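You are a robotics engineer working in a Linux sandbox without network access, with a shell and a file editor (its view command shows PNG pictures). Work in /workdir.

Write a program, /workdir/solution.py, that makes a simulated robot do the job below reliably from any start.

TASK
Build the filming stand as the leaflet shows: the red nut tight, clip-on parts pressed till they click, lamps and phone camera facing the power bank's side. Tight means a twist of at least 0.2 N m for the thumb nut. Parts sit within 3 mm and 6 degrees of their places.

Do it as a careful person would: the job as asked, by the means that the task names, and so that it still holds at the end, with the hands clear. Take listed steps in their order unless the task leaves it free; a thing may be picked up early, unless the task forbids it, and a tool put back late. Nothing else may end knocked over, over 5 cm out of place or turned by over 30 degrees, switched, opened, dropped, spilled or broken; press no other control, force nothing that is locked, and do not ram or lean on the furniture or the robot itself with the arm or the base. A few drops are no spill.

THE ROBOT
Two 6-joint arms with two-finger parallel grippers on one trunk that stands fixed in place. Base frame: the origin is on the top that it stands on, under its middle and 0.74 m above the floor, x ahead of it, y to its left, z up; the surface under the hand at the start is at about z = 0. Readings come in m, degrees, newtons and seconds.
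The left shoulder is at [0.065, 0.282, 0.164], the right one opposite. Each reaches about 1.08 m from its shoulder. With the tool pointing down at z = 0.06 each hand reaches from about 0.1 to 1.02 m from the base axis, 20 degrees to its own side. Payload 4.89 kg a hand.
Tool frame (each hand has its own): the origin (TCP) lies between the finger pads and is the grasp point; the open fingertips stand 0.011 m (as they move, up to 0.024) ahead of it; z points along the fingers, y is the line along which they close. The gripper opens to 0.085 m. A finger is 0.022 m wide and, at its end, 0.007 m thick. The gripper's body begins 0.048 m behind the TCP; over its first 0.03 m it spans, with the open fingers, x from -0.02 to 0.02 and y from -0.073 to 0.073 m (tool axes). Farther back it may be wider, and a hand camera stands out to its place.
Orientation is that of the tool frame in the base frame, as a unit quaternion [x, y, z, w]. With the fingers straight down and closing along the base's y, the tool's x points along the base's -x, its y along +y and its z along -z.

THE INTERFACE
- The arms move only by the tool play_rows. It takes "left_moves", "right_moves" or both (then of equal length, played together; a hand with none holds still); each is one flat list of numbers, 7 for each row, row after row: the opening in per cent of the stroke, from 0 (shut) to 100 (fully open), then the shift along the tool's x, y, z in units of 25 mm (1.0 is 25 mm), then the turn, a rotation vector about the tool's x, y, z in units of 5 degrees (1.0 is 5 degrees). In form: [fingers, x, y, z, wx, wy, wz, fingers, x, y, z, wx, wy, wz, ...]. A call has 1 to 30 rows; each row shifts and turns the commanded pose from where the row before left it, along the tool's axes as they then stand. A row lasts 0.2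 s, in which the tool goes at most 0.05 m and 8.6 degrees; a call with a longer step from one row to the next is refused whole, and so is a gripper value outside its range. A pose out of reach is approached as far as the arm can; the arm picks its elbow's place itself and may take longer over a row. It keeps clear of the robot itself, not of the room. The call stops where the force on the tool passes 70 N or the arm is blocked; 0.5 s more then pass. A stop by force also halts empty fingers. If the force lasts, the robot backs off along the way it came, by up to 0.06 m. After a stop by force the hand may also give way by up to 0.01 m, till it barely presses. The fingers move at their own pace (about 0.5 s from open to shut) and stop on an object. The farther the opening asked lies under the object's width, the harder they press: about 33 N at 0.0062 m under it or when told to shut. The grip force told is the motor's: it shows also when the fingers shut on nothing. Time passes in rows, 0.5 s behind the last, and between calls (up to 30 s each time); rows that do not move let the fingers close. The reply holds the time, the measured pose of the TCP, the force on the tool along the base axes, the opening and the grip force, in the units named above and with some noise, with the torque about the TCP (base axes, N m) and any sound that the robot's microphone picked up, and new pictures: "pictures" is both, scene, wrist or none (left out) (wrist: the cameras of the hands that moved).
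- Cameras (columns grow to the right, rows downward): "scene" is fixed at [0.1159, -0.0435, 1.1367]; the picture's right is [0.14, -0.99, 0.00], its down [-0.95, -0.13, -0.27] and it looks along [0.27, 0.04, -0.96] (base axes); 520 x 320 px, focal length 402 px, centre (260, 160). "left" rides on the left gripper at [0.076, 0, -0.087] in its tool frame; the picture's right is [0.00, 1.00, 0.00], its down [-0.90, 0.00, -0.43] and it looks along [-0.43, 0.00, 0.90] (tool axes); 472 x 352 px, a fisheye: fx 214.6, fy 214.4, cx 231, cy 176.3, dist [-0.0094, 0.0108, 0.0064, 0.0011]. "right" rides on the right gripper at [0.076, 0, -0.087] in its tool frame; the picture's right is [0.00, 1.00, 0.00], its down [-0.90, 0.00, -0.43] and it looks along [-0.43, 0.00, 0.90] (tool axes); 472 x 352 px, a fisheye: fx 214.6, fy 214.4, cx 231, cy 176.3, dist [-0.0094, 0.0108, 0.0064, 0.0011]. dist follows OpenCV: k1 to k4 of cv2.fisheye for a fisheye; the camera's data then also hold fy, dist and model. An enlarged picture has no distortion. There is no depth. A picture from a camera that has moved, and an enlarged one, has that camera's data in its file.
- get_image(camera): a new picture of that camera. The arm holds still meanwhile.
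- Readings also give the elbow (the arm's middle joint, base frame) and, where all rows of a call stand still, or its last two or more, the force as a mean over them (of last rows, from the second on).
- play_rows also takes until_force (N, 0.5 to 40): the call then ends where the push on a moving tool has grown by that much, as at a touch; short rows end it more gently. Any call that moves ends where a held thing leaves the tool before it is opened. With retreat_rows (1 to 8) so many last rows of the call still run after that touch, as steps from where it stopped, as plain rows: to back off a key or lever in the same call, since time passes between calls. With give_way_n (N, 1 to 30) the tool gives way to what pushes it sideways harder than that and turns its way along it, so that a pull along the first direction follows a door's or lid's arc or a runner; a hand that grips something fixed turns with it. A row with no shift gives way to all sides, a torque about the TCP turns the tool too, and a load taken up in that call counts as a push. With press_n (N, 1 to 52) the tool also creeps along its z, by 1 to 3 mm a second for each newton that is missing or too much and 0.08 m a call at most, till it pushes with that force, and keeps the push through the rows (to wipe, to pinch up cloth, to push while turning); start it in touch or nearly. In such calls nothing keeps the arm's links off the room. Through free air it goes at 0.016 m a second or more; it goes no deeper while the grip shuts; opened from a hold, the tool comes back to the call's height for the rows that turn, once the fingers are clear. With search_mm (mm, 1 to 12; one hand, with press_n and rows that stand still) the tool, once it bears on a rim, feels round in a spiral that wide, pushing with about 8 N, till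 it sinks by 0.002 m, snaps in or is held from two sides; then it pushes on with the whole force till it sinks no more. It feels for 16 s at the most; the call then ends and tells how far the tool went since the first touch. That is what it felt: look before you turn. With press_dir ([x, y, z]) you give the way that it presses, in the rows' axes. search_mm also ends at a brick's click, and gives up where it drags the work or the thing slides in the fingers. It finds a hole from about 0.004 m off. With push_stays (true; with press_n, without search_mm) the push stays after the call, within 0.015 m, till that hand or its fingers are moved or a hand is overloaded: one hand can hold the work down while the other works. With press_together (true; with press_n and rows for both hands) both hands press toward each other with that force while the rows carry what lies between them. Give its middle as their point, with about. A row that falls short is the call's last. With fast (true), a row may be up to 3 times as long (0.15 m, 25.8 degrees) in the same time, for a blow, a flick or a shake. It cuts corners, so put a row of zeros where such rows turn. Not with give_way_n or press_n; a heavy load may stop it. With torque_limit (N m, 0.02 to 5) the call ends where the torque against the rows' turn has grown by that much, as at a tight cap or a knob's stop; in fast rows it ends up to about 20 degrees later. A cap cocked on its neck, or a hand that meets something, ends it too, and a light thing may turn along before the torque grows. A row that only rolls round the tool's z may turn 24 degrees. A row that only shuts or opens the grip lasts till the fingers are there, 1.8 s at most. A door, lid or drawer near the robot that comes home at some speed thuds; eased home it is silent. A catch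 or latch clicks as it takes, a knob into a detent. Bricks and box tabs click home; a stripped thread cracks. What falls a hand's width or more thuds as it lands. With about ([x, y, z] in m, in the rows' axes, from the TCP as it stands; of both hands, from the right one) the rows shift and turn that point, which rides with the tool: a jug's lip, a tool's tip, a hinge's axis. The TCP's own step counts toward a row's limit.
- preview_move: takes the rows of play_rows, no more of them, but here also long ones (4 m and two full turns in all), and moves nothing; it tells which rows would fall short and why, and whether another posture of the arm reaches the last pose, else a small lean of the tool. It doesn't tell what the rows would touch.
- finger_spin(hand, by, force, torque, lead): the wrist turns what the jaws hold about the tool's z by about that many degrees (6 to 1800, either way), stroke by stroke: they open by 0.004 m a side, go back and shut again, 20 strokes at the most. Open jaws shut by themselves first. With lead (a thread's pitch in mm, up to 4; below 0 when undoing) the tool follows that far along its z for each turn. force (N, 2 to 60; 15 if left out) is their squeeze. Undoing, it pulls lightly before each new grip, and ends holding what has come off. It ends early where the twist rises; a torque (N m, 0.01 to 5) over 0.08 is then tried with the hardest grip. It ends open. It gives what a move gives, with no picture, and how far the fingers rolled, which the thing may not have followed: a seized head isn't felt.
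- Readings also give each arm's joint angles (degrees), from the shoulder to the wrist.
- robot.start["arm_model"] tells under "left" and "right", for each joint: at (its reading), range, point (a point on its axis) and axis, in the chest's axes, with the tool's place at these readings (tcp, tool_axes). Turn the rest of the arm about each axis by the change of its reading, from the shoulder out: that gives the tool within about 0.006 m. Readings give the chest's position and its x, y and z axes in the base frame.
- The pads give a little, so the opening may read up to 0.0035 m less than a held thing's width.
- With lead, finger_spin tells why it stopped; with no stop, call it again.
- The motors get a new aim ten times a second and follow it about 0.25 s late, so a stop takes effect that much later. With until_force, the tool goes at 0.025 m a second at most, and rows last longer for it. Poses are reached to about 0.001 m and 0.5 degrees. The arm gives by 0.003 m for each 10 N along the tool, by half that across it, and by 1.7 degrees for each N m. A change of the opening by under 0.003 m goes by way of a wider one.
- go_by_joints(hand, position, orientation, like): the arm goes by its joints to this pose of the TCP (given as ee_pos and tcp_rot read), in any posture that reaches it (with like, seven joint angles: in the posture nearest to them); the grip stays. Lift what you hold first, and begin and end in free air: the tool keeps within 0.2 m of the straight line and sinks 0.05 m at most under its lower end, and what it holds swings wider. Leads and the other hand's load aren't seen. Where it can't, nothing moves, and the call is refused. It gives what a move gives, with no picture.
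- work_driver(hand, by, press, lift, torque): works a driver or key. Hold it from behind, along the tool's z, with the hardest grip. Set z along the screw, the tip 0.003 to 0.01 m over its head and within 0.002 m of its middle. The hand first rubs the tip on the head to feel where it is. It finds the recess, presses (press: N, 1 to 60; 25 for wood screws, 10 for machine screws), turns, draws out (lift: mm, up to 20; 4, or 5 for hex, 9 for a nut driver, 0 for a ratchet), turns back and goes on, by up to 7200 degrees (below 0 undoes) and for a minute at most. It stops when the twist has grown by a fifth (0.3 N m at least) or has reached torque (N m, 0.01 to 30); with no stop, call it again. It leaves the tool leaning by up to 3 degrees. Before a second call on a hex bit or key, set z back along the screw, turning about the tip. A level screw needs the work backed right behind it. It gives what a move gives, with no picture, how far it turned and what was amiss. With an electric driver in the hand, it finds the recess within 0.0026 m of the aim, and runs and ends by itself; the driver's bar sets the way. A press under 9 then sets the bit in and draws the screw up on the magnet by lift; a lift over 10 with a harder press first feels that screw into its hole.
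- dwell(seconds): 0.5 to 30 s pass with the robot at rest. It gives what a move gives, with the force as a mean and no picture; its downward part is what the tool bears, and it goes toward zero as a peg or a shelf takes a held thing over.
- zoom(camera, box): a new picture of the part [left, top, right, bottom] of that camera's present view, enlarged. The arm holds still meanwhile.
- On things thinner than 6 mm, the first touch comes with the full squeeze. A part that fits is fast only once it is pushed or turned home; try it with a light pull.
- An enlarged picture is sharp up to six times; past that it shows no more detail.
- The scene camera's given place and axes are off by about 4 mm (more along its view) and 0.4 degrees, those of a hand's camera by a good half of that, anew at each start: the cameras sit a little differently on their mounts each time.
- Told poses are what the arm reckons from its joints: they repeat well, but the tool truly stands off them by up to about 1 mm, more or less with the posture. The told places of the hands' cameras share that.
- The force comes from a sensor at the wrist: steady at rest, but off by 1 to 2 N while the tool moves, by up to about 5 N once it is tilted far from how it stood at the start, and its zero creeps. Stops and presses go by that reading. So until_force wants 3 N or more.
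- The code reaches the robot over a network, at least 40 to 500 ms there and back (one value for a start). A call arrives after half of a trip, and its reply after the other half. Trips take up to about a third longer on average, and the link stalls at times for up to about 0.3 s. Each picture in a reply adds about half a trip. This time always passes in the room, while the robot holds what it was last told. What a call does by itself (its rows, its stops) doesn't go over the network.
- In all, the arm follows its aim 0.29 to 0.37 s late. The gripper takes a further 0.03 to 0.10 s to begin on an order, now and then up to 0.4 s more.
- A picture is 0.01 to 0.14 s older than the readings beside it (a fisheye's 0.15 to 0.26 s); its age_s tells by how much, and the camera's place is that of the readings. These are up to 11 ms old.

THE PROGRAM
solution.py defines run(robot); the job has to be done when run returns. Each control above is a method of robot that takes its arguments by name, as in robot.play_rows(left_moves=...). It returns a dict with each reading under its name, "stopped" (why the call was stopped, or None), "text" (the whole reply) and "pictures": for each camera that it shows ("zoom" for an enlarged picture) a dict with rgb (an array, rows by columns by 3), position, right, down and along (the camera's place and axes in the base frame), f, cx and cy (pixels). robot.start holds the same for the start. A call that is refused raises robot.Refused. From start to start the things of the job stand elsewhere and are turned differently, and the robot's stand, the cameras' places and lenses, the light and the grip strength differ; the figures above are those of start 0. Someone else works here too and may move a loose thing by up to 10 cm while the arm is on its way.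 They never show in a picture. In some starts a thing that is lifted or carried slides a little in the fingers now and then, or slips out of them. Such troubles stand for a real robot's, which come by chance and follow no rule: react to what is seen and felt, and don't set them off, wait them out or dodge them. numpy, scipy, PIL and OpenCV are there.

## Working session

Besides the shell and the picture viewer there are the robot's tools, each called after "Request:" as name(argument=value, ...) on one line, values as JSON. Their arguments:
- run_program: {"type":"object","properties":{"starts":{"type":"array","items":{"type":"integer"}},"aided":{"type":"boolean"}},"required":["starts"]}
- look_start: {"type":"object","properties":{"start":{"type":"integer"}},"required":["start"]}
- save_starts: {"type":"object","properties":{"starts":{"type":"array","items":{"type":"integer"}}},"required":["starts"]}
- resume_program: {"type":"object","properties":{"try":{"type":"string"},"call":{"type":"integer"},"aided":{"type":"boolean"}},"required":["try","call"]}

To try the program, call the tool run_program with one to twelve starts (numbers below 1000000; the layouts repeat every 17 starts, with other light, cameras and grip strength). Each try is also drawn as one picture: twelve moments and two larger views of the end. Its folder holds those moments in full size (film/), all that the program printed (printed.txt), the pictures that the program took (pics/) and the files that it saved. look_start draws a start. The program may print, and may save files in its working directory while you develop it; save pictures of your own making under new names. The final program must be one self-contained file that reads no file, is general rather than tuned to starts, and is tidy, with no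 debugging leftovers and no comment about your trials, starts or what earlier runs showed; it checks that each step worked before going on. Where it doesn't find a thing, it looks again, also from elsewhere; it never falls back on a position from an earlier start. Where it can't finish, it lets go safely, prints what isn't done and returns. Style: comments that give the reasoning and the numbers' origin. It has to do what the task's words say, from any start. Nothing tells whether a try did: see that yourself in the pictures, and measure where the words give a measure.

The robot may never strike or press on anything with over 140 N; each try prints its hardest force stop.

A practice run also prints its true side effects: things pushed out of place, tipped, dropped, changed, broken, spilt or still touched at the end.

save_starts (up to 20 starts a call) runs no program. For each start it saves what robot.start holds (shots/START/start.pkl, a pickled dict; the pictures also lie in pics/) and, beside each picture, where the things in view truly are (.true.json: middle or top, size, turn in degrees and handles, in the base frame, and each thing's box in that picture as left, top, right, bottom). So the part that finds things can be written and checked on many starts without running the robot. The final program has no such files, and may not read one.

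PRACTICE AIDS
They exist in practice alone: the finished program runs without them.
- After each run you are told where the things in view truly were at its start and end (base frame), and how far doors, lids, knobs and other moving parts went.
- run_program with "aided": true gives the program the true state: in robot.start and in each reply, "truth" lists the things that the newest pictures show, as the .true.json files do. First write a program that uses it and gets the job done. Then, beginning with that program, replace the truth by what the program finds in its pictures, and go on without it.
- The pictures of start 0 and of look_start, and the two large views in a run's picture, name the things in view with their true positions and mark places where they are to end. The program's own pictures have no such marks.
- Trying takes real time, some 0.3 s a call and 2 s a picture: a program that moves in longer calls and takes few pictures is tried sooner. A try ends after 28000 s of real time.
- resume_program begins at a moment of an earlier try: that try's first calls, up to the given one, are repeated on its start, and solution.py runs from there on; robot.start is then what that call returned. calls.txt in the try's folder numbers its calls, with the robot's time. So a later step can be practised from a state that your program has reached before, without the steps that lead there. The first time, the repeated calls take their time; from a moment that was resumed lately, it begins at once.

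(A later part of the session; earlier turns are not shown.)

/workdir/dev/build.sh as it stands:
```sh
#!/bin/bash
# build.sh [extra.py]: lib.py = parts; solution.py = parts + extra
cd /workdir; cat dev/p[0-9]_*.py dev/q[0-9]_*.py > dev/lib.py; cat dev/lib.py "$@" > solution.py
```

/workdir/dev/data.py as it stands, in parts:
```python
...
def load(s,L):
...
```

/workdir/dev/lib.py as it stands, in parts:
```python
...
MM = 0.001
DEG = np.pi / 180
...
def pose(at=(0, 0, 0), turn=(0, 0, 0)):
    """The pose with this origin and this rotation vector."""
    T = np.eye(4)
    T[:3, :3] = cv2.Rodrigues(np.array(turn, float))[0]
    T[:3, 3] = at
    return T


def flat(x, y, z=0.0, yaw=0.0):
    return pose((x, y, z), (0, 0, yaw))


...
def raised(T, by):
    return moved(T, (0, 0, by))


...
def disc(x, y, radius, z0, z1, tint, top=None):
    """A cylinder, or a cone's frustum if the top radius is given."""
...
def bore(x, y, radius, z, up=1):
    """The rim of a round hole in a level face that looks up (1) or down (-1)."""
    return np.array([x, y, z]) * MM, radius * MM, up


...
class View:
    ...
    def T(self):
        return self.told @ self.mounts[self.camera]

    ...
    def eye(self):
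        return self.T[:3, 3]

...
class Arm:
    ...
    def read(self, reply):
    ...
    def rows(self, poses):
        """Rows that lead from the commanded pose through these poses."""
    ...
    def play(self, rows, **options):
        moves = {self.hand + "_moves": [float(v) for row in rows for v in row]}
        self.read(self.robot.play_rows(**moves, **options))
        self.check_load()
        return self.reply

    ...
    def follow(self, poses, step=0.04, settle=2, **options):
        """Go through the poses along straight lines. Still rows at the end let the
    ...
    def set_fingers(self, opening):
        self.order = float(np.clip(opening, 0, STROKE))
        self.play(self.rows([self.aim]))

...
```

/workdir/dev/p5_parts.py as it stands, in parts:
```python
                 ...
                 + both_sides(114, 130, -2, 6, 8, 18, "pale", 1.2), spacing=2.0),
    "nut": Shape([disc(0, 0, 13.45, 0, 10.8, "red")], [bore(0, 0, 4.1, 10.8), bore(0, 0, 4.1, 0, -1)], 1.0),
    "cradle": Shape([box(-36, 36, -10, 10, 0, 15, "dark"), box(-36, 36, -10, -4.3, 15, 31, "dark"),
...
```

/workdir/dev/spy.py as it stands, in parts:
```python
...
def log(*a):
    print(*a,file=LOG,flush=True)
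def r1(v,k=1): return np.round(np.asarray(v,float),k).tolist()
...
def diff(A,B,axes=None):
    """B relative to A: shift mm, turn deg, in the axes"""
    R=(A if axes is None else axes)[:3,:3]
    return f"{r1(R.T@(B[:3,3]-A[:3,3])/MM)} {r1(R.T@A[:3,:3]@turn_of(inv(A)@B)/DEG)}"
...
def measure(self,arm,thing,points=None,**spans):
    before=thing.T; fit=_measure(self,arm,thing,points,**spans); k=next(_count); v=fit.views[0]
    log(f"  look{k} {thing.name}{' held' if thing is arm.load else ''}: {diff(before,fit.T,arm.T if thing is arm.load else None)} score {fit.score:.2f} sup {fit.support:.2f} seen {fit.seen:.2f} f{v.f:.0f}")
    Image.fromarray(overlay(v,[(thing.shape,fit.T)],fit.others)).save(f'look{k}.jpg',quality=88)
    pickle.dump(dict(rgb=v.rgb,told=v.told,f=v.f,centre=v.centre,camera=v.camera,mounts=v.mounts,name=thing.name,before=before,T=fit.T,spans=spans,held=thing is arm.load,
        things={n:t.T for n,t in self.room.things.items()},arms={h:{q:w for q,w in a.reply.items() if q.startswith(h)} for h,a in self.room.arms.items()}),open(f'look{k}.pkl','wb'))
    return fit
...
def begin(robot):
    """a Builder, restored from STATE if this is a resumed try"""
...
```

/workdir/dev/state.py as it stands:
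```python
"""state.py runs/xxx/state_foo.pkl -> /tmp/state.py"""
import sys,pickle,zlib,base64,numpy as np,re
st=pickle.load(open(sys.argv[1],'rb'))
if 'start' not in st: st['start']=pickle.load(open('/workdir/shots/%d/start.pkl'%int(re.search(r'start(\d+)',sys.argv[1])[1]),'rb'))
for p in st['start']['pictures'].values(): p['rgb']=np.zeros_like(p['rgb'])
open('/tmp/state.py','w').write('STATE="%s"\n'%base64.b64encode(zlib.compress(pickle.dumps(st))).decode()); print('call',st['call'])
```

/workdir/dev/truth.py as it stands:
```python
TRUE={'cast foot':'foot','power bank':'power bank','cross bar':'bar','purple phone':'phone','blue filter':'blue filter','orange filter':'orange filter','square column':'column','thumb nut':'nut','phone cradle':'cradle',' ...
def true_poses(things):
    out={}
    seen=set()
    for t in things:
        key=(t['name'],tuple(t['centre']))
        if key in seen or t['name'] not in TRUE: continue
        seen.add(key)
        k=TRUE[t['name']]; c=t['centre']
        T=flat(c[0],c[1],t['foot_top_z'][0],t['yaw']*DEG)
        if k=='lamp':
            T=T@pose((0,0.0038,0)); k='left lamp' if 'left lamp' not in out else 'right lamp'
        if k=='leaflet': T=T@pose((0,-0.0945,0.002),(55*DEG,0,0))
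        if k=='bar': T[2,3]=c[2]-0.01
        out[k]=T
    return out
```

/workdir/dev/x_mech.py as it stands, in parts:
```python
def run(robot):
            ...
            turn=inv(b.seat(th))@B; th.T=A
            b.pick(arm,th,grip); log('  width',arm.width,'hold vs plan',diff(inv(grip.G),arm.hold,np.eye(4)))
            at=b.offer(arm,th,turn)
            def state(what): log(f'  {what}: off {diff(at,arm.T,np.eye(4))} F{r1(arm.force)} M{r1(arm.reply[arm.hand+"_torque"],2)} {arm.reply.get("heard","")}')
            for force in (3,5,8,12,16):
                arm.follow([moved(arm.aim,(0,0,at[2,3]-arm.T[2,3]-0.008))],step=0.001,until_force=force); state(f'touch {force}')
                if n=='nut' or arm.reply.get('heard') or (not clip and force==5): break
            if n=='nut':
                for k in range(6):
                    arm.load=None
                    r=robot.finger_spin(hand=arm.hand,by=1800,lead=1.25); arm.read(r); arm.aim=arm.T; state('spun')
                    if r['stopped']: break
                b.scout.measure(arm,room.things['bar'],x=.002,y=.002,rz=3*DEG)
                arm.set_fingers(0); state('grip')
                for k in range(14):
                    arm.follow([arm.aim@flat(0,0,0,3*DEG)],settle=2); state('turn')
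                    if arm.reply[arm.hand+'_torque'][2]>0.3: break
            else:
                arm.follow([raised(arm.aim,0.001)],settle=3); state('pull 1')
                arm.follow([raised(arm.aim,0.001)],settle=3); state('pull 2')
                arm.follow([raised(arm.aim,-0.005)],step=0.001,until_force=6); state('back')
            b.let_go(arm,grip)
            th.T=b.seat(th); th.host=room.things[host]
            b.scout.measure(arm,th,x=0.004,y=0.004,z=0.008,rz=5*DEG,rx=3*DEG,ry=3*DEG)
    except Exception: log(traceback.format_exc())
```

```bash
cd /workdir/dev
python3 - <<'E'
s=open('p5_parts.py').read()
s=s.replace('''disc(0, 0, 13.45, 0, 10.8, "red")], [bore(0, 0, 4.1, 10.8)''','''disc(0, 0, 13.15, 0, 10.8, "red")], [bore(0, 0, 4.1, 10.8)''')
open('p5_parts.py','w').write(s)
s=open('x_mech.py').read()
a=s.index("                for k in range(6):"); b=s.index("            else:\n                arm.follow([raised")
s=s[:a]+'''                arm.load=None
                def roll(angle,lead,step,**o):
                    count=int(np.ceil(abs(angle)/step))
                    poses=[arm.aim@pose((0,0,lead*a/2/np.pi),(0,0,a)) for a in np.linspace(0,angle,count+1)[1:]]
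                    arm.play(arm.rows(poses+poses[-1:]*2),**o)
                    arm.aim=arm.T if arm.reply['stopped'] else poses[-1]
                    return arm.reply['stopped']
                allow=lambda: arm.reply[arm.hand+" joints allow a turn about the tool's z of"]
                for k in range(12):
                    log(allow(),r1(arm.q/DEG))
                    st=roll((max(allow())-10)*DEG,1.25*MM,20*DEG if arm.T[2,3]-at[2,3]>0.002 else 14*DEG,torque_limit=0.08); state('fwd')
                    if st: break
                    arm.set_fingers(0.032); state('open')
                    roll((min(allow())+10)*DEG,0,23*DEG); state('back')
                    arm.set_fingers(0); state('shut')
                for k in range(14):
                    arm.follow([arm.aim@flat(0,0,0,2*DEG)],settle=2); state('turn')
                    if arm.reply[arm.hand+'_torque'][2]>0.3: break
                arm.set_fingers(0.032); arm.follow([raised(arm.aim,0.07)])
                b.scout.measure(arm,room.things['bar'],x=.002,y=.002,rz=5*DEG)
                return
'''+s[b:]
open('x_mech.py','w').write(s)
E
./build.sh /tmp/state.py dev/truth.py dev/spy.py dev/x_mech.py
```

```text
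(no output)
```

Request:
resume_program(try="017_start1", call=176, aided=true)

```text
start 1: the program ran to its end; ended at 466 s after 76 calls; force stops 0; side effects: none; picture: runs/019_start1/film.png
truly, at the start (base frame, m): cast foot middle [0.221, -0.011, 0.02], turned -112.0 degrees; power bank middle [0.21, 0.339, 0.011], turned 176.0 degrees; cross bar middle [0.461, -0.032, 0.022], turned -92.0 degrees; purple phone middle [0.427, 0.343, 0.043], turned -86.0 degrees; blue filter middle [0.364, 0.382, 0.044], turned -86.0 degrees; orange filter middle [0.369, 0.3, 0.044], turned -86.0 degrees; square column middle [0.496, 0.276, 0.064], turned -154.0 degrees; thumb nut middle [0.545, -0.257, 0.006], turned 92.0 degrees; phone cradle middle [0.375, 0.111, 0.016], turned -132.0 degrees; video lamp middle [0.452, -0.428, 0.033], turned 26.0 degrees; video lamp middle [0.338, -0.382, 0.033], turned 169.0 degrees; microphone middle [0.277, -0.281, 0.038], turned 18.0 degrees; foam windshield middle [0.175, -0.327, 0.02], turned 98.0 degrees; leaflet middle [0.669, 0.025, 0.133], turned -90.0 degrees; slotted block middle [0.399, 0.306, 0.014], turned -86.0 degrees; bar rest middle [0.461, -0.032, 0.006], turned -92.0 degrees
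truly, at the end (base frame, m): cast foot middle [0.221, -0.011, 0.02], turned -112.0 degrees; power bank middle [0.188, 0.003, 0.027], turned 68.0 degrees; cross bar middle [0.236, -0.016, 0.136], turned -115.0 degrees; purple phone middle [0.427, 0.343, 0.043], turned -86.0 degrees; blue filter middle [0.364, 0.382, 0.044], turned -86.0 degrees; orange filter middle [0.369, 0.3, 0.044], turned -86.0 degrees; square column middle [0.248, -0.022, 0.08], turned 156.0 degrees; thumb nut middle [0.248, -0.022, 0.139], turned 84.0 degrees; phone cradle middle [0.375, 0.111, 0.016], turned -132.0 degrees; video lamp middle [0.452, -0.428, 0.033], turned 26.0 degrees; video lamp middle [0.338, -0.382, 0.033], turned 169.0 degrees; microphone middle [0.277, -0.281, 0.038], turned 18.0 degrees; foam windshield middle [0.175, -0.327, 0.02], turned 98.0 degrees; bar rest middle [0.461, -0.032, 0.006], turned -92.0 degrees; slotted block middle [0.399, 0.306, 0.014], turned -86.0 degrees; leaflet middle [0.669, 0.025, 0.133], turned -90.0 degrees
```

```bash
cd /workdir/runs/019_start1 && cat log.txt | grep -v "until_force"| cut -c1-260
```

```text
== nut call 177
  look0 nut: [0.2, -0.0, -0.0] [0.0, 0.0, 0.0] score 0.84 sup 0.82 seen 1.00 f1395
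  width 0.0269 hold vs plan [0.1, 0.0, -0.0] [0.0, 0.0, 0.0]
  look1 nut held: [-0.7, 0.1, 0.5] [-0.0, 3.1, 0.0] score 0.85 sup 0.84 seen 0.78 f1362
  look2 bar: [0.1, 0.3, 0.2] [0.0, 0.0, 0.1] score 0.84 sup 0.79 seen 0.55 f374
  touch 3: off [-0.7, 0.4, 8.0] [0.1, 0.0, -0.2] F[-0.3, -0.4, -0.2] M[0.09, 0.02, 0.01] 
[130.0, -210.0] [46.9, -4.2, 120.8, 116.6, 89.9, 39.3]
   #206 t344 play r {'torque_limit': 0.08} p[248.2, -21.9, 169.9] F[-0.1, -1.2, -0.5] M[0.2, -0.02, 0.01] w26.9   
  fwd: off [-0.7, 0.4, 7.6] [0.1, 0.1, -119.8] F[-0.1, -1.2, -0.5] M[0.2, -0.02, 0.01] 
  open: off [-0.7, 0.4, 7.6] [0.1, 0.1, -119.8] F[-0.1, -1.3, -0.3] M[0.18, -0.01, 0.01] 
  back: off [-0.1, 0.1, 7.3] [0.3, 0.3, -159.8] F[1.0, -0.3, -0.3] M[0.05, 0.13, 0.0] 
  shut: off [-0.2, 0.2, 7.4] [0.3, 0.5, -159.9] F[0.4, 0.4, -0.1] M[0.13, 0.12, -0.01] 
[330.0, -10.0] [46.8, -4.3, 121.1, 117.2, 89.9, -161.1]
   #210 t356 play r {'torque_limit': 0.08} p[248.2, -22.3, 168.8] F[0.2, 1.8, 1.8] M[0.23, 0.15, 0.01] w26.5   
  fwd: off [-0.7, -0.0, 6.5] [-0.0, 0.3, -120.2] F[0.2, 1.8, 1.8] M[0.23, 0.15, 0.01] 
  open: off [-0.7, -0.3, 6.3] [0.6, 0.0, -119.8] F[0.2, -0.3, -0.4] M[0.05, 0.02, 0.0] 
  back: off [-0.5, -0.1, 6.1] [-0.2, -0.0, -159.8] F[0.0, -1.5, 0.1] M[0.23, -0.01, -0.01] 
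  shut: off [-0.6, 0.1, 6.2] [-0.2, -0.0, -159.8] F[-0.5, 0.0, 0.6] M[0.15, 0.0, 0.0] 
[330.0, -10.0] [46.9, -4.0, 120.9, 116.8, 90.0, -161.0]
   #214 t369 play r {'torque_limit': 0.08} p[248.5, -22.1, 167.3] F[0.3, 2.1, 2.3] M[0.18, 0.16, 0.02] w26.9   
  fwd: off [-0.4, 0.2, 5.0] [0.1, 0.6, -120.0] F[0.3, 2.1, 2.3] M[0.18, 0.16, 0.02] 
  open: off [-0.5, -0.1, 3.8] [0.1, 0.0, -120.0] F[-0.1, -0.7, -0.7] M[0.13, -0.02, 0.0] 
  back: off [-0.1, 0.1, 4.1] [0.2, 0.2, -159.8] F[0.0, -0.2, -0.3] M[0.02, 0.0, 0.0] 
  shut: off [-0.1, 0.3, 4.2] [0.2, 0.2, -159.8] F[-0.6, 0.8, 0.1] M[0.09, 0.0, -0.01] 
[330.0, -10.0] [46.9, -4.0, 121.3, 117.4, 89.9, -161.1]
   #218 t382 play r {'torque_limit': 0.08} p[248.6, -21.8, 165.3] F[-0.3, -0.2, 1.9] M[0.13, 0.12, 0.0] w26.9   
  fwd: off [-0.3, 0.5, 3.0] [0.1, 0.0, -120.0] F[-0.3, -0.2, 1.9] M[0.13, 0.12, 0.0] 
  open: off [-0.5, -0.3, 2.0] [0.1, 0.0, -120.0] F[0.0, -0.2, -0.5] M[0.03, 0.0, 0.0] 
  back: off [-0.7, -0.2, 2.3] [0.2, 0.2, -159.9] F[-0.2, -0.9, -0.1] M[0.13, -0.03, 0.0] 
  shut: off [-0.8, 0.1, 2.4] [0.2, 0.2, -160.0] F[-0.4, 0.4, 0.2] M[0.2, 0.04, -0.02] 
[330.0, -10.0] [46.9, -3.9, 121.5, 117.7, 89.9, -160.9]
   #222 t397 play r {'torque_limit': 0.08} p[248.1, -22.1, 163.6] F[0.2, -1.3, 0.2] M[0.16, 0.16, 0.01] w25.8   
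  fwd: off [-0.8, 0.2, 1.3] [0.2, 0.4, -119.8] F[0.2, -1.3, 0.2] M[0.16, 0.16, 0.01] 
  open: off [0.3, 0.1, 1.3] [0.0, -0.1, -119.8] F[0.2, -0.6, -0.7] M[0.12, 0.02, 0.01] 
  back: off [-0.0, 0.2, 0.8] [0.2, 0.2, -159.8] F[0.4, -0.6, -0.1] M[0.08, 0.05, 0.0] 
  shut: off [-0.1, 0.4, 0.9] [0.1, 0.3, -159.8] F[-0.6, 0.1, 0.2] M[0.15, 0.0, 0.0] 
[330.0, -10.0] [46.9, -3.8, 121.6, 118.1, 89.9, -161.1]
   #226 t412 play r {'torque_limit': 0.08} p[248.5, -21.9, 162.2] F[0.8, 2.8, -0.7] M[0.29, 0.04, 0.05] w26.9   
  fwd: off [-0.4, 0.4, -0.1] [0.1, 0.3, -120.0] F[0.8, 2.8, -0.7] M[0.29, 0.04, 0.05] 
  open: off [-0.4, 0.6, -0.1] [-0.0, 0.3, -120.2] F[0.4, -0.9, -0.4] M[0.14, 0.03, 0.02] 
  back: off [-0.6, -0.0, 0.6] [0.0, -0.2, -159.7] F[-0.2, -0.4, -0.4] M[0.06, -0.03, 0.0] 
  shut: off [-0.8, 0.2, 0.8] [0.0, -0.0, -159.7] F[-0.9, 1.1, -0.2] M[0.1, -0.04, 0.0] 
[330.0, -10.0] [47.0, -3.7, 121.5, 117.9, 90.0, -161.2]
   #230 t430 play r {'torque_limit': 0.08} p[248.2, -22.1, 161.9] F[0.1, -0.8, -3.4] M[0.18, -0.06, 0.0] w26.9   
  fwd: off [-0.7, 0.2, -0.4] [0.0, 0.0, -119.6] F[0.1, -0.8, -3.4] M[0.18, -0.06, 0.0] 
  open: off [-0.3, -0.2, 1.0] [0.0, 0.0, -119.6] F[0.0, -0.7, -0.6] M[0.11, -0.01, 0.0] 
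  back: off [-0.5, -0.1, 0.5] [-0.0, 0.2, -159.8] F[0.1, -0.7, -0.2] M[0.1, 0.01, 0.02] 
  shut: off [-0.6, -0.0, 0.7] [-0.0, 0.2, -159.3] F[0.0, 0.3, 0.2] M[0.11, 0.04, 0.0] 
[330.0, -10.0] [46.9, -3.7, 121.6, 117.9, 89.9, -161.6]
   new keys {'heard': 'pop'}
   #234 t441 play r {'torque_limit': 0.08} p[248.2, -22.2, 162.6] F[-0.5, -0.9, -0.6] M[0.12, -0.04, -0.08] w25.8  stopped in row 11 (right hand): the torque grew by the amount asked ['pop']
  fwd: off [-0.7, 0.1, 0.3] [0.1, -0.1, 80.4] F[-0.5, -0.9, -0.6] M[0.12, -0.04, -0.08] pop
  turn: off [-0.7, 0.1, 0.3] [0.0, -0.1, 80.6] F[0.2, -0.7, 0.0] M[0.08, 0.02, 0.02] 
  turn: off [-0.7, 0.1, 0.3] [0.0, -0.1, 78.5] F[0.6, -0.9, 0.0] M[0.15, 0.08, 0.06] 
  turn: off [-0.7, 0.1, 0.3] [0.0, -0.1, 76.6] F[0.1, -0.3, 0.0] M[0.04, 0.01, 0.1] 
  turn: off [-0.8, 0.1, 0.3] [0.0, -0.1, 74.7] F[0.2, -0.4, -0.5] M[0.06, 0.01, 0.1] 
  turn: off [-0.8, 0.1, 0.2] [0.0, -0.1, 72.7] F[0.9, -0.5, 0.1] M[0.09, 0.14, 0.11] 
  turn: off [-0.8, 0.1, 0.2] [0.0, -0.1, 70.6] F[0.3, -1.4, -0.4] M[0.19, 0.02, 0.15] 
  turn: off [-0.8, 0.1, 0.2] [0.0, -0.1, 68.8] F[0.2, -0.8, -0.3] M[0.1, 0.01, 0.13] 
  turn: off [-0.8, 0.2, 0.2] [0.0, -0.1, 66.8] F[0.2, -0.4, 0.0] M[0.05, 0.01, 0.16] 
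  turn: off [-0.8, 0.2, 0.2] [0.0, -0.1, 64.8] F[0.0, -0.9, 0.5] M[0.14, -0.02, 0.2] 
  turn: off [-0.8, 0.2, 0.2] [0.0, -0.1, 62.9] F[0.3, -1.5, 0.0] M[0.2, 0.01, 0.22] 
  turn: off [-0.8, 0.3, 0.2] [0.0, -0.1, 60.7] F[0.5, -0.9, -0.2] M[0.17, 0.02, 0.24] 
  turn: off [-0.8, 0.3, 0.2] [0.0, -0.1, 58.9] F[0.2, -0.4, 0.3] M[0.08, -0.02, 0.26] 
  turn: off [-0.8, 0.3, 0.2] [0.0, -0.1, 56.7] F[0.7, -0.9, -0.5] M[0.14, 0.04, 0.27] 
  turn: off [-0.8, 0.4, 0.2] [0.0, -0.1, 55.1] F[0.1, -1.1, -0.3] M[0.15, -0.03, 0.23] 
  look3 bar: [-0.8, -0.7, 0.0] [0.0, 0.0, -2.8] score 0.79 sup 0.80 seen 0.67 f317
```

```bash
cd /workdir/dev && tail -22 ../runs/019_start1/calls.txt | head -8; cat > x_pop.py <<'E'
def run(robot):
    robot,b,resumed=begin(robot); room=b.room; arm=room.arms['right']; arm.order=0
    at=arm.T
    def state(what): log(f'  {what}: off {diff(at,arm.T,np.eye(4))} F{r1(arm.force)} M{r1(arm.reply[arm.hand+"_torque"],2)} w{arm.opening/MM:.1f} {arm.reply.get("heard","")}')
    try:
        state('begin')
        for k in range(3):
            arm.follow([arm.aim@flat(0,0,0,-1*DEG)],settle=2); state('turn back')
        for k in range(5):
            arm.follow([raised(arm.aim,-0.001)],settle=2); state('down')
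        for k in range(12):
            arm.follow([raised(arm.aim,0.001)],settle=2); state('up')
        robot.get_image(camera='scene')
    except Exception: log(traceback.format_exc())
E
python3 - <<'E'
import pickle
st=pickle.load(open('/workdir/runs/017_start1/state_nut.pkl','rb')); st['call']=249; pickle.dump(st,open('/tmp/s_start1.pkl','wb'))
E
python3 state.py /tmp/s_start1.pkl; ./build.sh /tmp/state.py dev/truth.py dev/spy.py dev/x_pop.py; tail -8 ../runs/019_start1/calls.txt
```

```text
231 432.0 s play_rows
232 436.1 s play_rows
233 437.4 s play_rows
234 441.3 s play_rows
235 442.8 s play_rows
236 444.3 s play_rows
237 445.8 s play_rows
238 447.2 s play_rows
call 249
245 457.5 s play_rows
246 459.0 s play_rows
247 460.5 s play_rows
248 461.9 s play_rows
249 463.2 s play_rows
250 464.9 s play_rows
251 465.9 s play_rows
252 466.1 s zoom
```

Request:
resume_program(try="019_start1", call=248, aided=true)

```text
start 1: the program ran to its end; ended at 494 s after 22 calls; force stops 0; side effects: fs nut is still touched; picture: runs/020_start1/film.png
truly, at the start (base frame, m): cast foot middle [0.221, -0.011, 0.02], turned -112.0 degrees; power bank middle [0.21, 0.339, 0.011], turned 176.0 degrees; cross bar middle [0.461, -0.032, 0.022], turned -92.0 degrees; purple phone middle [0.427, 0.343, 0.043], turned -86.0 degrees; blue filter middle [0.364, 0.382, 0.044], turned -86.0 degrees; orange filter middle [0.369, 0.3, 0.044], turned -86.0 degrees; square column middle [0.496, 0.276, 0.064], turned -154.0 degrees; thumb nut middle [0.545, -0.257, 0.006], turned 92.0 degrees; phone cradle middle [0.375, 0.111, 0.016], turned -132.0 degrees; video lamp middle [0.452, -0.428, 0.033], turned 26.0 degrees; video lamp middle [0.338, -0.382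, 0.033], turned 169.0 degrees; microphone middle [0.277, -0.281, 0.038], turned 18.0 degrees; foam windshield middle [0.175, -0.327, 0.02], turned 98.0 degrees; leaflet middle [0.669, 0.025, 0.133], turned -90.0 degrees; slotted block middle [0.399, 0.306, 0.014], turned -86.0 degrees; bar rest middle [0.461, -0.032, 0.006], turned -92.0 degrees
truly, at the end (base frame, m): cast foot middle [0.221, -0.011, 0.02], turned -112.0 degrees; power bank middle [0.188, 0.003, 0.027], turned 68.0 degrees; cross bar middle [0.236, -0.017, 0.144], turned -113.0 degrees; purple phone middle [0.427, 0.343, 0.043], turned -86.0 degrees; blue filter middle [0.364, 0.382, 0.044], turned -86.0 degrees; orange filter middle [0.369, 0.3, 0.044], turned -86.0 degrees; square column middle [0.248, -0.022, 0.088], turned 158.0 degrees; thumb nut middle [0.248, -0.022, 0.147], turned 85.0 degrees; phone cradle middle [0.375, 0.111, 0.016], turned -132.0 degrees; video lamp middle [0.452, -0.428, 0.033], turned 26.0 degrees; video lamp middle [0.338, -0.382, 0.033], turned 169.0 degrees; microphone middle [0.277, -0.281, 0.038], turned 18.0 degrees; foam windshield middle [0.175, -0.327, 0.02], turned 98.0 degrees; bar rest middle [0.461, -0.032, 0.006], turned -92.0 degrees; slotted block middle [0.399, 0.306, 0.014], turned -86.0 degrees; leaflet middle [0.669, 0.025, 0.133], turned -90.0 degrees
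```

```bash
cd /workdir/runs/020_start1 && cat log.txt | cut -c1-260
```

```text
  begin: off [0.0, 0.0, 0.0] [0.0, 0.0, 0.0] F[0.0, -1.1, -0.3] M[0.16, -0.03, 0.21] w26.5 
  turn back: off [0.0, 0.0, 0.0] [-0.0, -0.0, 0.4] F[-0.2, -1.0, -0.6] M[0.17, -0.04, 0.01] w26.5 
  turn back: off [0.0, 0.0, 0.0] [0.1, -0.1, 1.4] F[0.0, -0.7, -0.3] M[0.15, 0.01, 0.0] w26.5 
  turn back: off [-0.1, 0.0, 0.0] [0.1, -0.1, 2.4] F[-0.1, -0.6, -0.3] M[0.13, -0.02, 0.01] w26.5 
  down: off [0.0, 0.1, 0.0] [-0.0, -0.0, 2.4] F[-0.2, -0.9, 2.2] M[0.12, -0.01, 0.02] w26.5 
   new keys {'heard': 'snap'}
   #255 t470 play r {} p[248.2, -22.0, 162.5] F[-0.3, -2.3, 5.1] M[0.11, 0.1, 0.02] w26.5   ['snap']
  down: off [0.1, 0.0, 0.1] [-0.0, -0.0, 2.6] F[-0.3, -2.3, 5.1] M[0.11, 0.1, 0.02] w26.5 snap
  down: off [0.2, 0.0, 0.0] [0.1, -0.1, 2.6] F[-0.9, -2.4, 7.6] M[0.09, 0.07, 0.03] w26.5 
  down: off [0.2, 0.0, 0.0] [0.1, -0.1, 2.6] F[-1.3, -3.0, 10.0] M[0.05, 0.09, 0.06] w26.5 
  down: off [0.2, 0.1, -0.2] [-0.0, -0.2, 2.6] F[-1.8, -3.1, 12.4] M[0.06, 0.07, 0.11] w26.5 
  up: off [0.2, 0.1, -0.3] [-0.0, -0.2, 2.6] F[-1.7, -2.7, 10.2] M[0.05, 0.04, 0.09] w26.5 
  up: off [0.2, 0.1, -0.3] [-0.0, -0.2, 2.6] F[-1.3, -2.4, 7.7] M[0.08, 0.03, 0.09] w26.5 
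  up: off [0.2, 0.1, -0.3] [-0.0, -0.2, 2.6] F[-0.9, -2.0, 5.3] M[0.12, 0.01, 0.08] w26.5 
  up: off [0.2, 0.1, -0.3] [-0.0, -0.2, 2.6] F[-0.6, -1.4, 2.7] M[0.13, -0.02, 0.08] w26.5 
  up: off [0.2, 0.0, -0.3] [-0.0, -0.2, 2.6] F[-0.3, -1.2, 0.2] M[0.15, -0.05, 0.09] w26.5 
  up: off [0.1, 0.0, -0.3] [-0.0, -0.2, 2.6] F[-0.1, -0.1, -3.2] M[0.07, -0.1, 0.08] w26.5 
  up: off [0.1, 0.0, -0.2] [-0.0, -0.2, 2.6] F[0.1, -0.1, -6.9] M[0.09, -0.11, 0.09] w26.5 
   #266 t488 play r {} p[248.4, -21.9, 165.3] F[0.4, -0.8, -3.3] M[0.17, -0.01, 0.0] w26.5   ['pop']
  up: off [0.3, 0.1, 2.9] [-0.0, -0.2, 2.4] F[0.4, -0.8, -3.3] M[0.17, -0.01, 0.0] w26.5 pop
  up: off [0.2, 0.0, 4.1] [-0.0, -0.2, 2.4] F[0.2, -0.9, -3.1] M[0.14, 0.0, 0.01] w26.5 
  up: off [0.4, 0.2, 5.2] [-0.0, -0.2, 2.4] F[-0.2, -1.0, -3.0] M[0.16, -0.06, -0.01] w26.5 
  up: off [0.1, 0.1, 6.3] [-0.0, -0.2, 2.4] F[0.1, -1.0, -3.1] M[0.16, -0.01, 0.0] w26.5 
  up: off [0.4, 0.0, 7.8] [-0.0, -0.2, 2.4] F[0.1, -1.2, -3.5] M[0.17, -0.02, -0.01] w26.5 
   new keys {'taken': ''}
```

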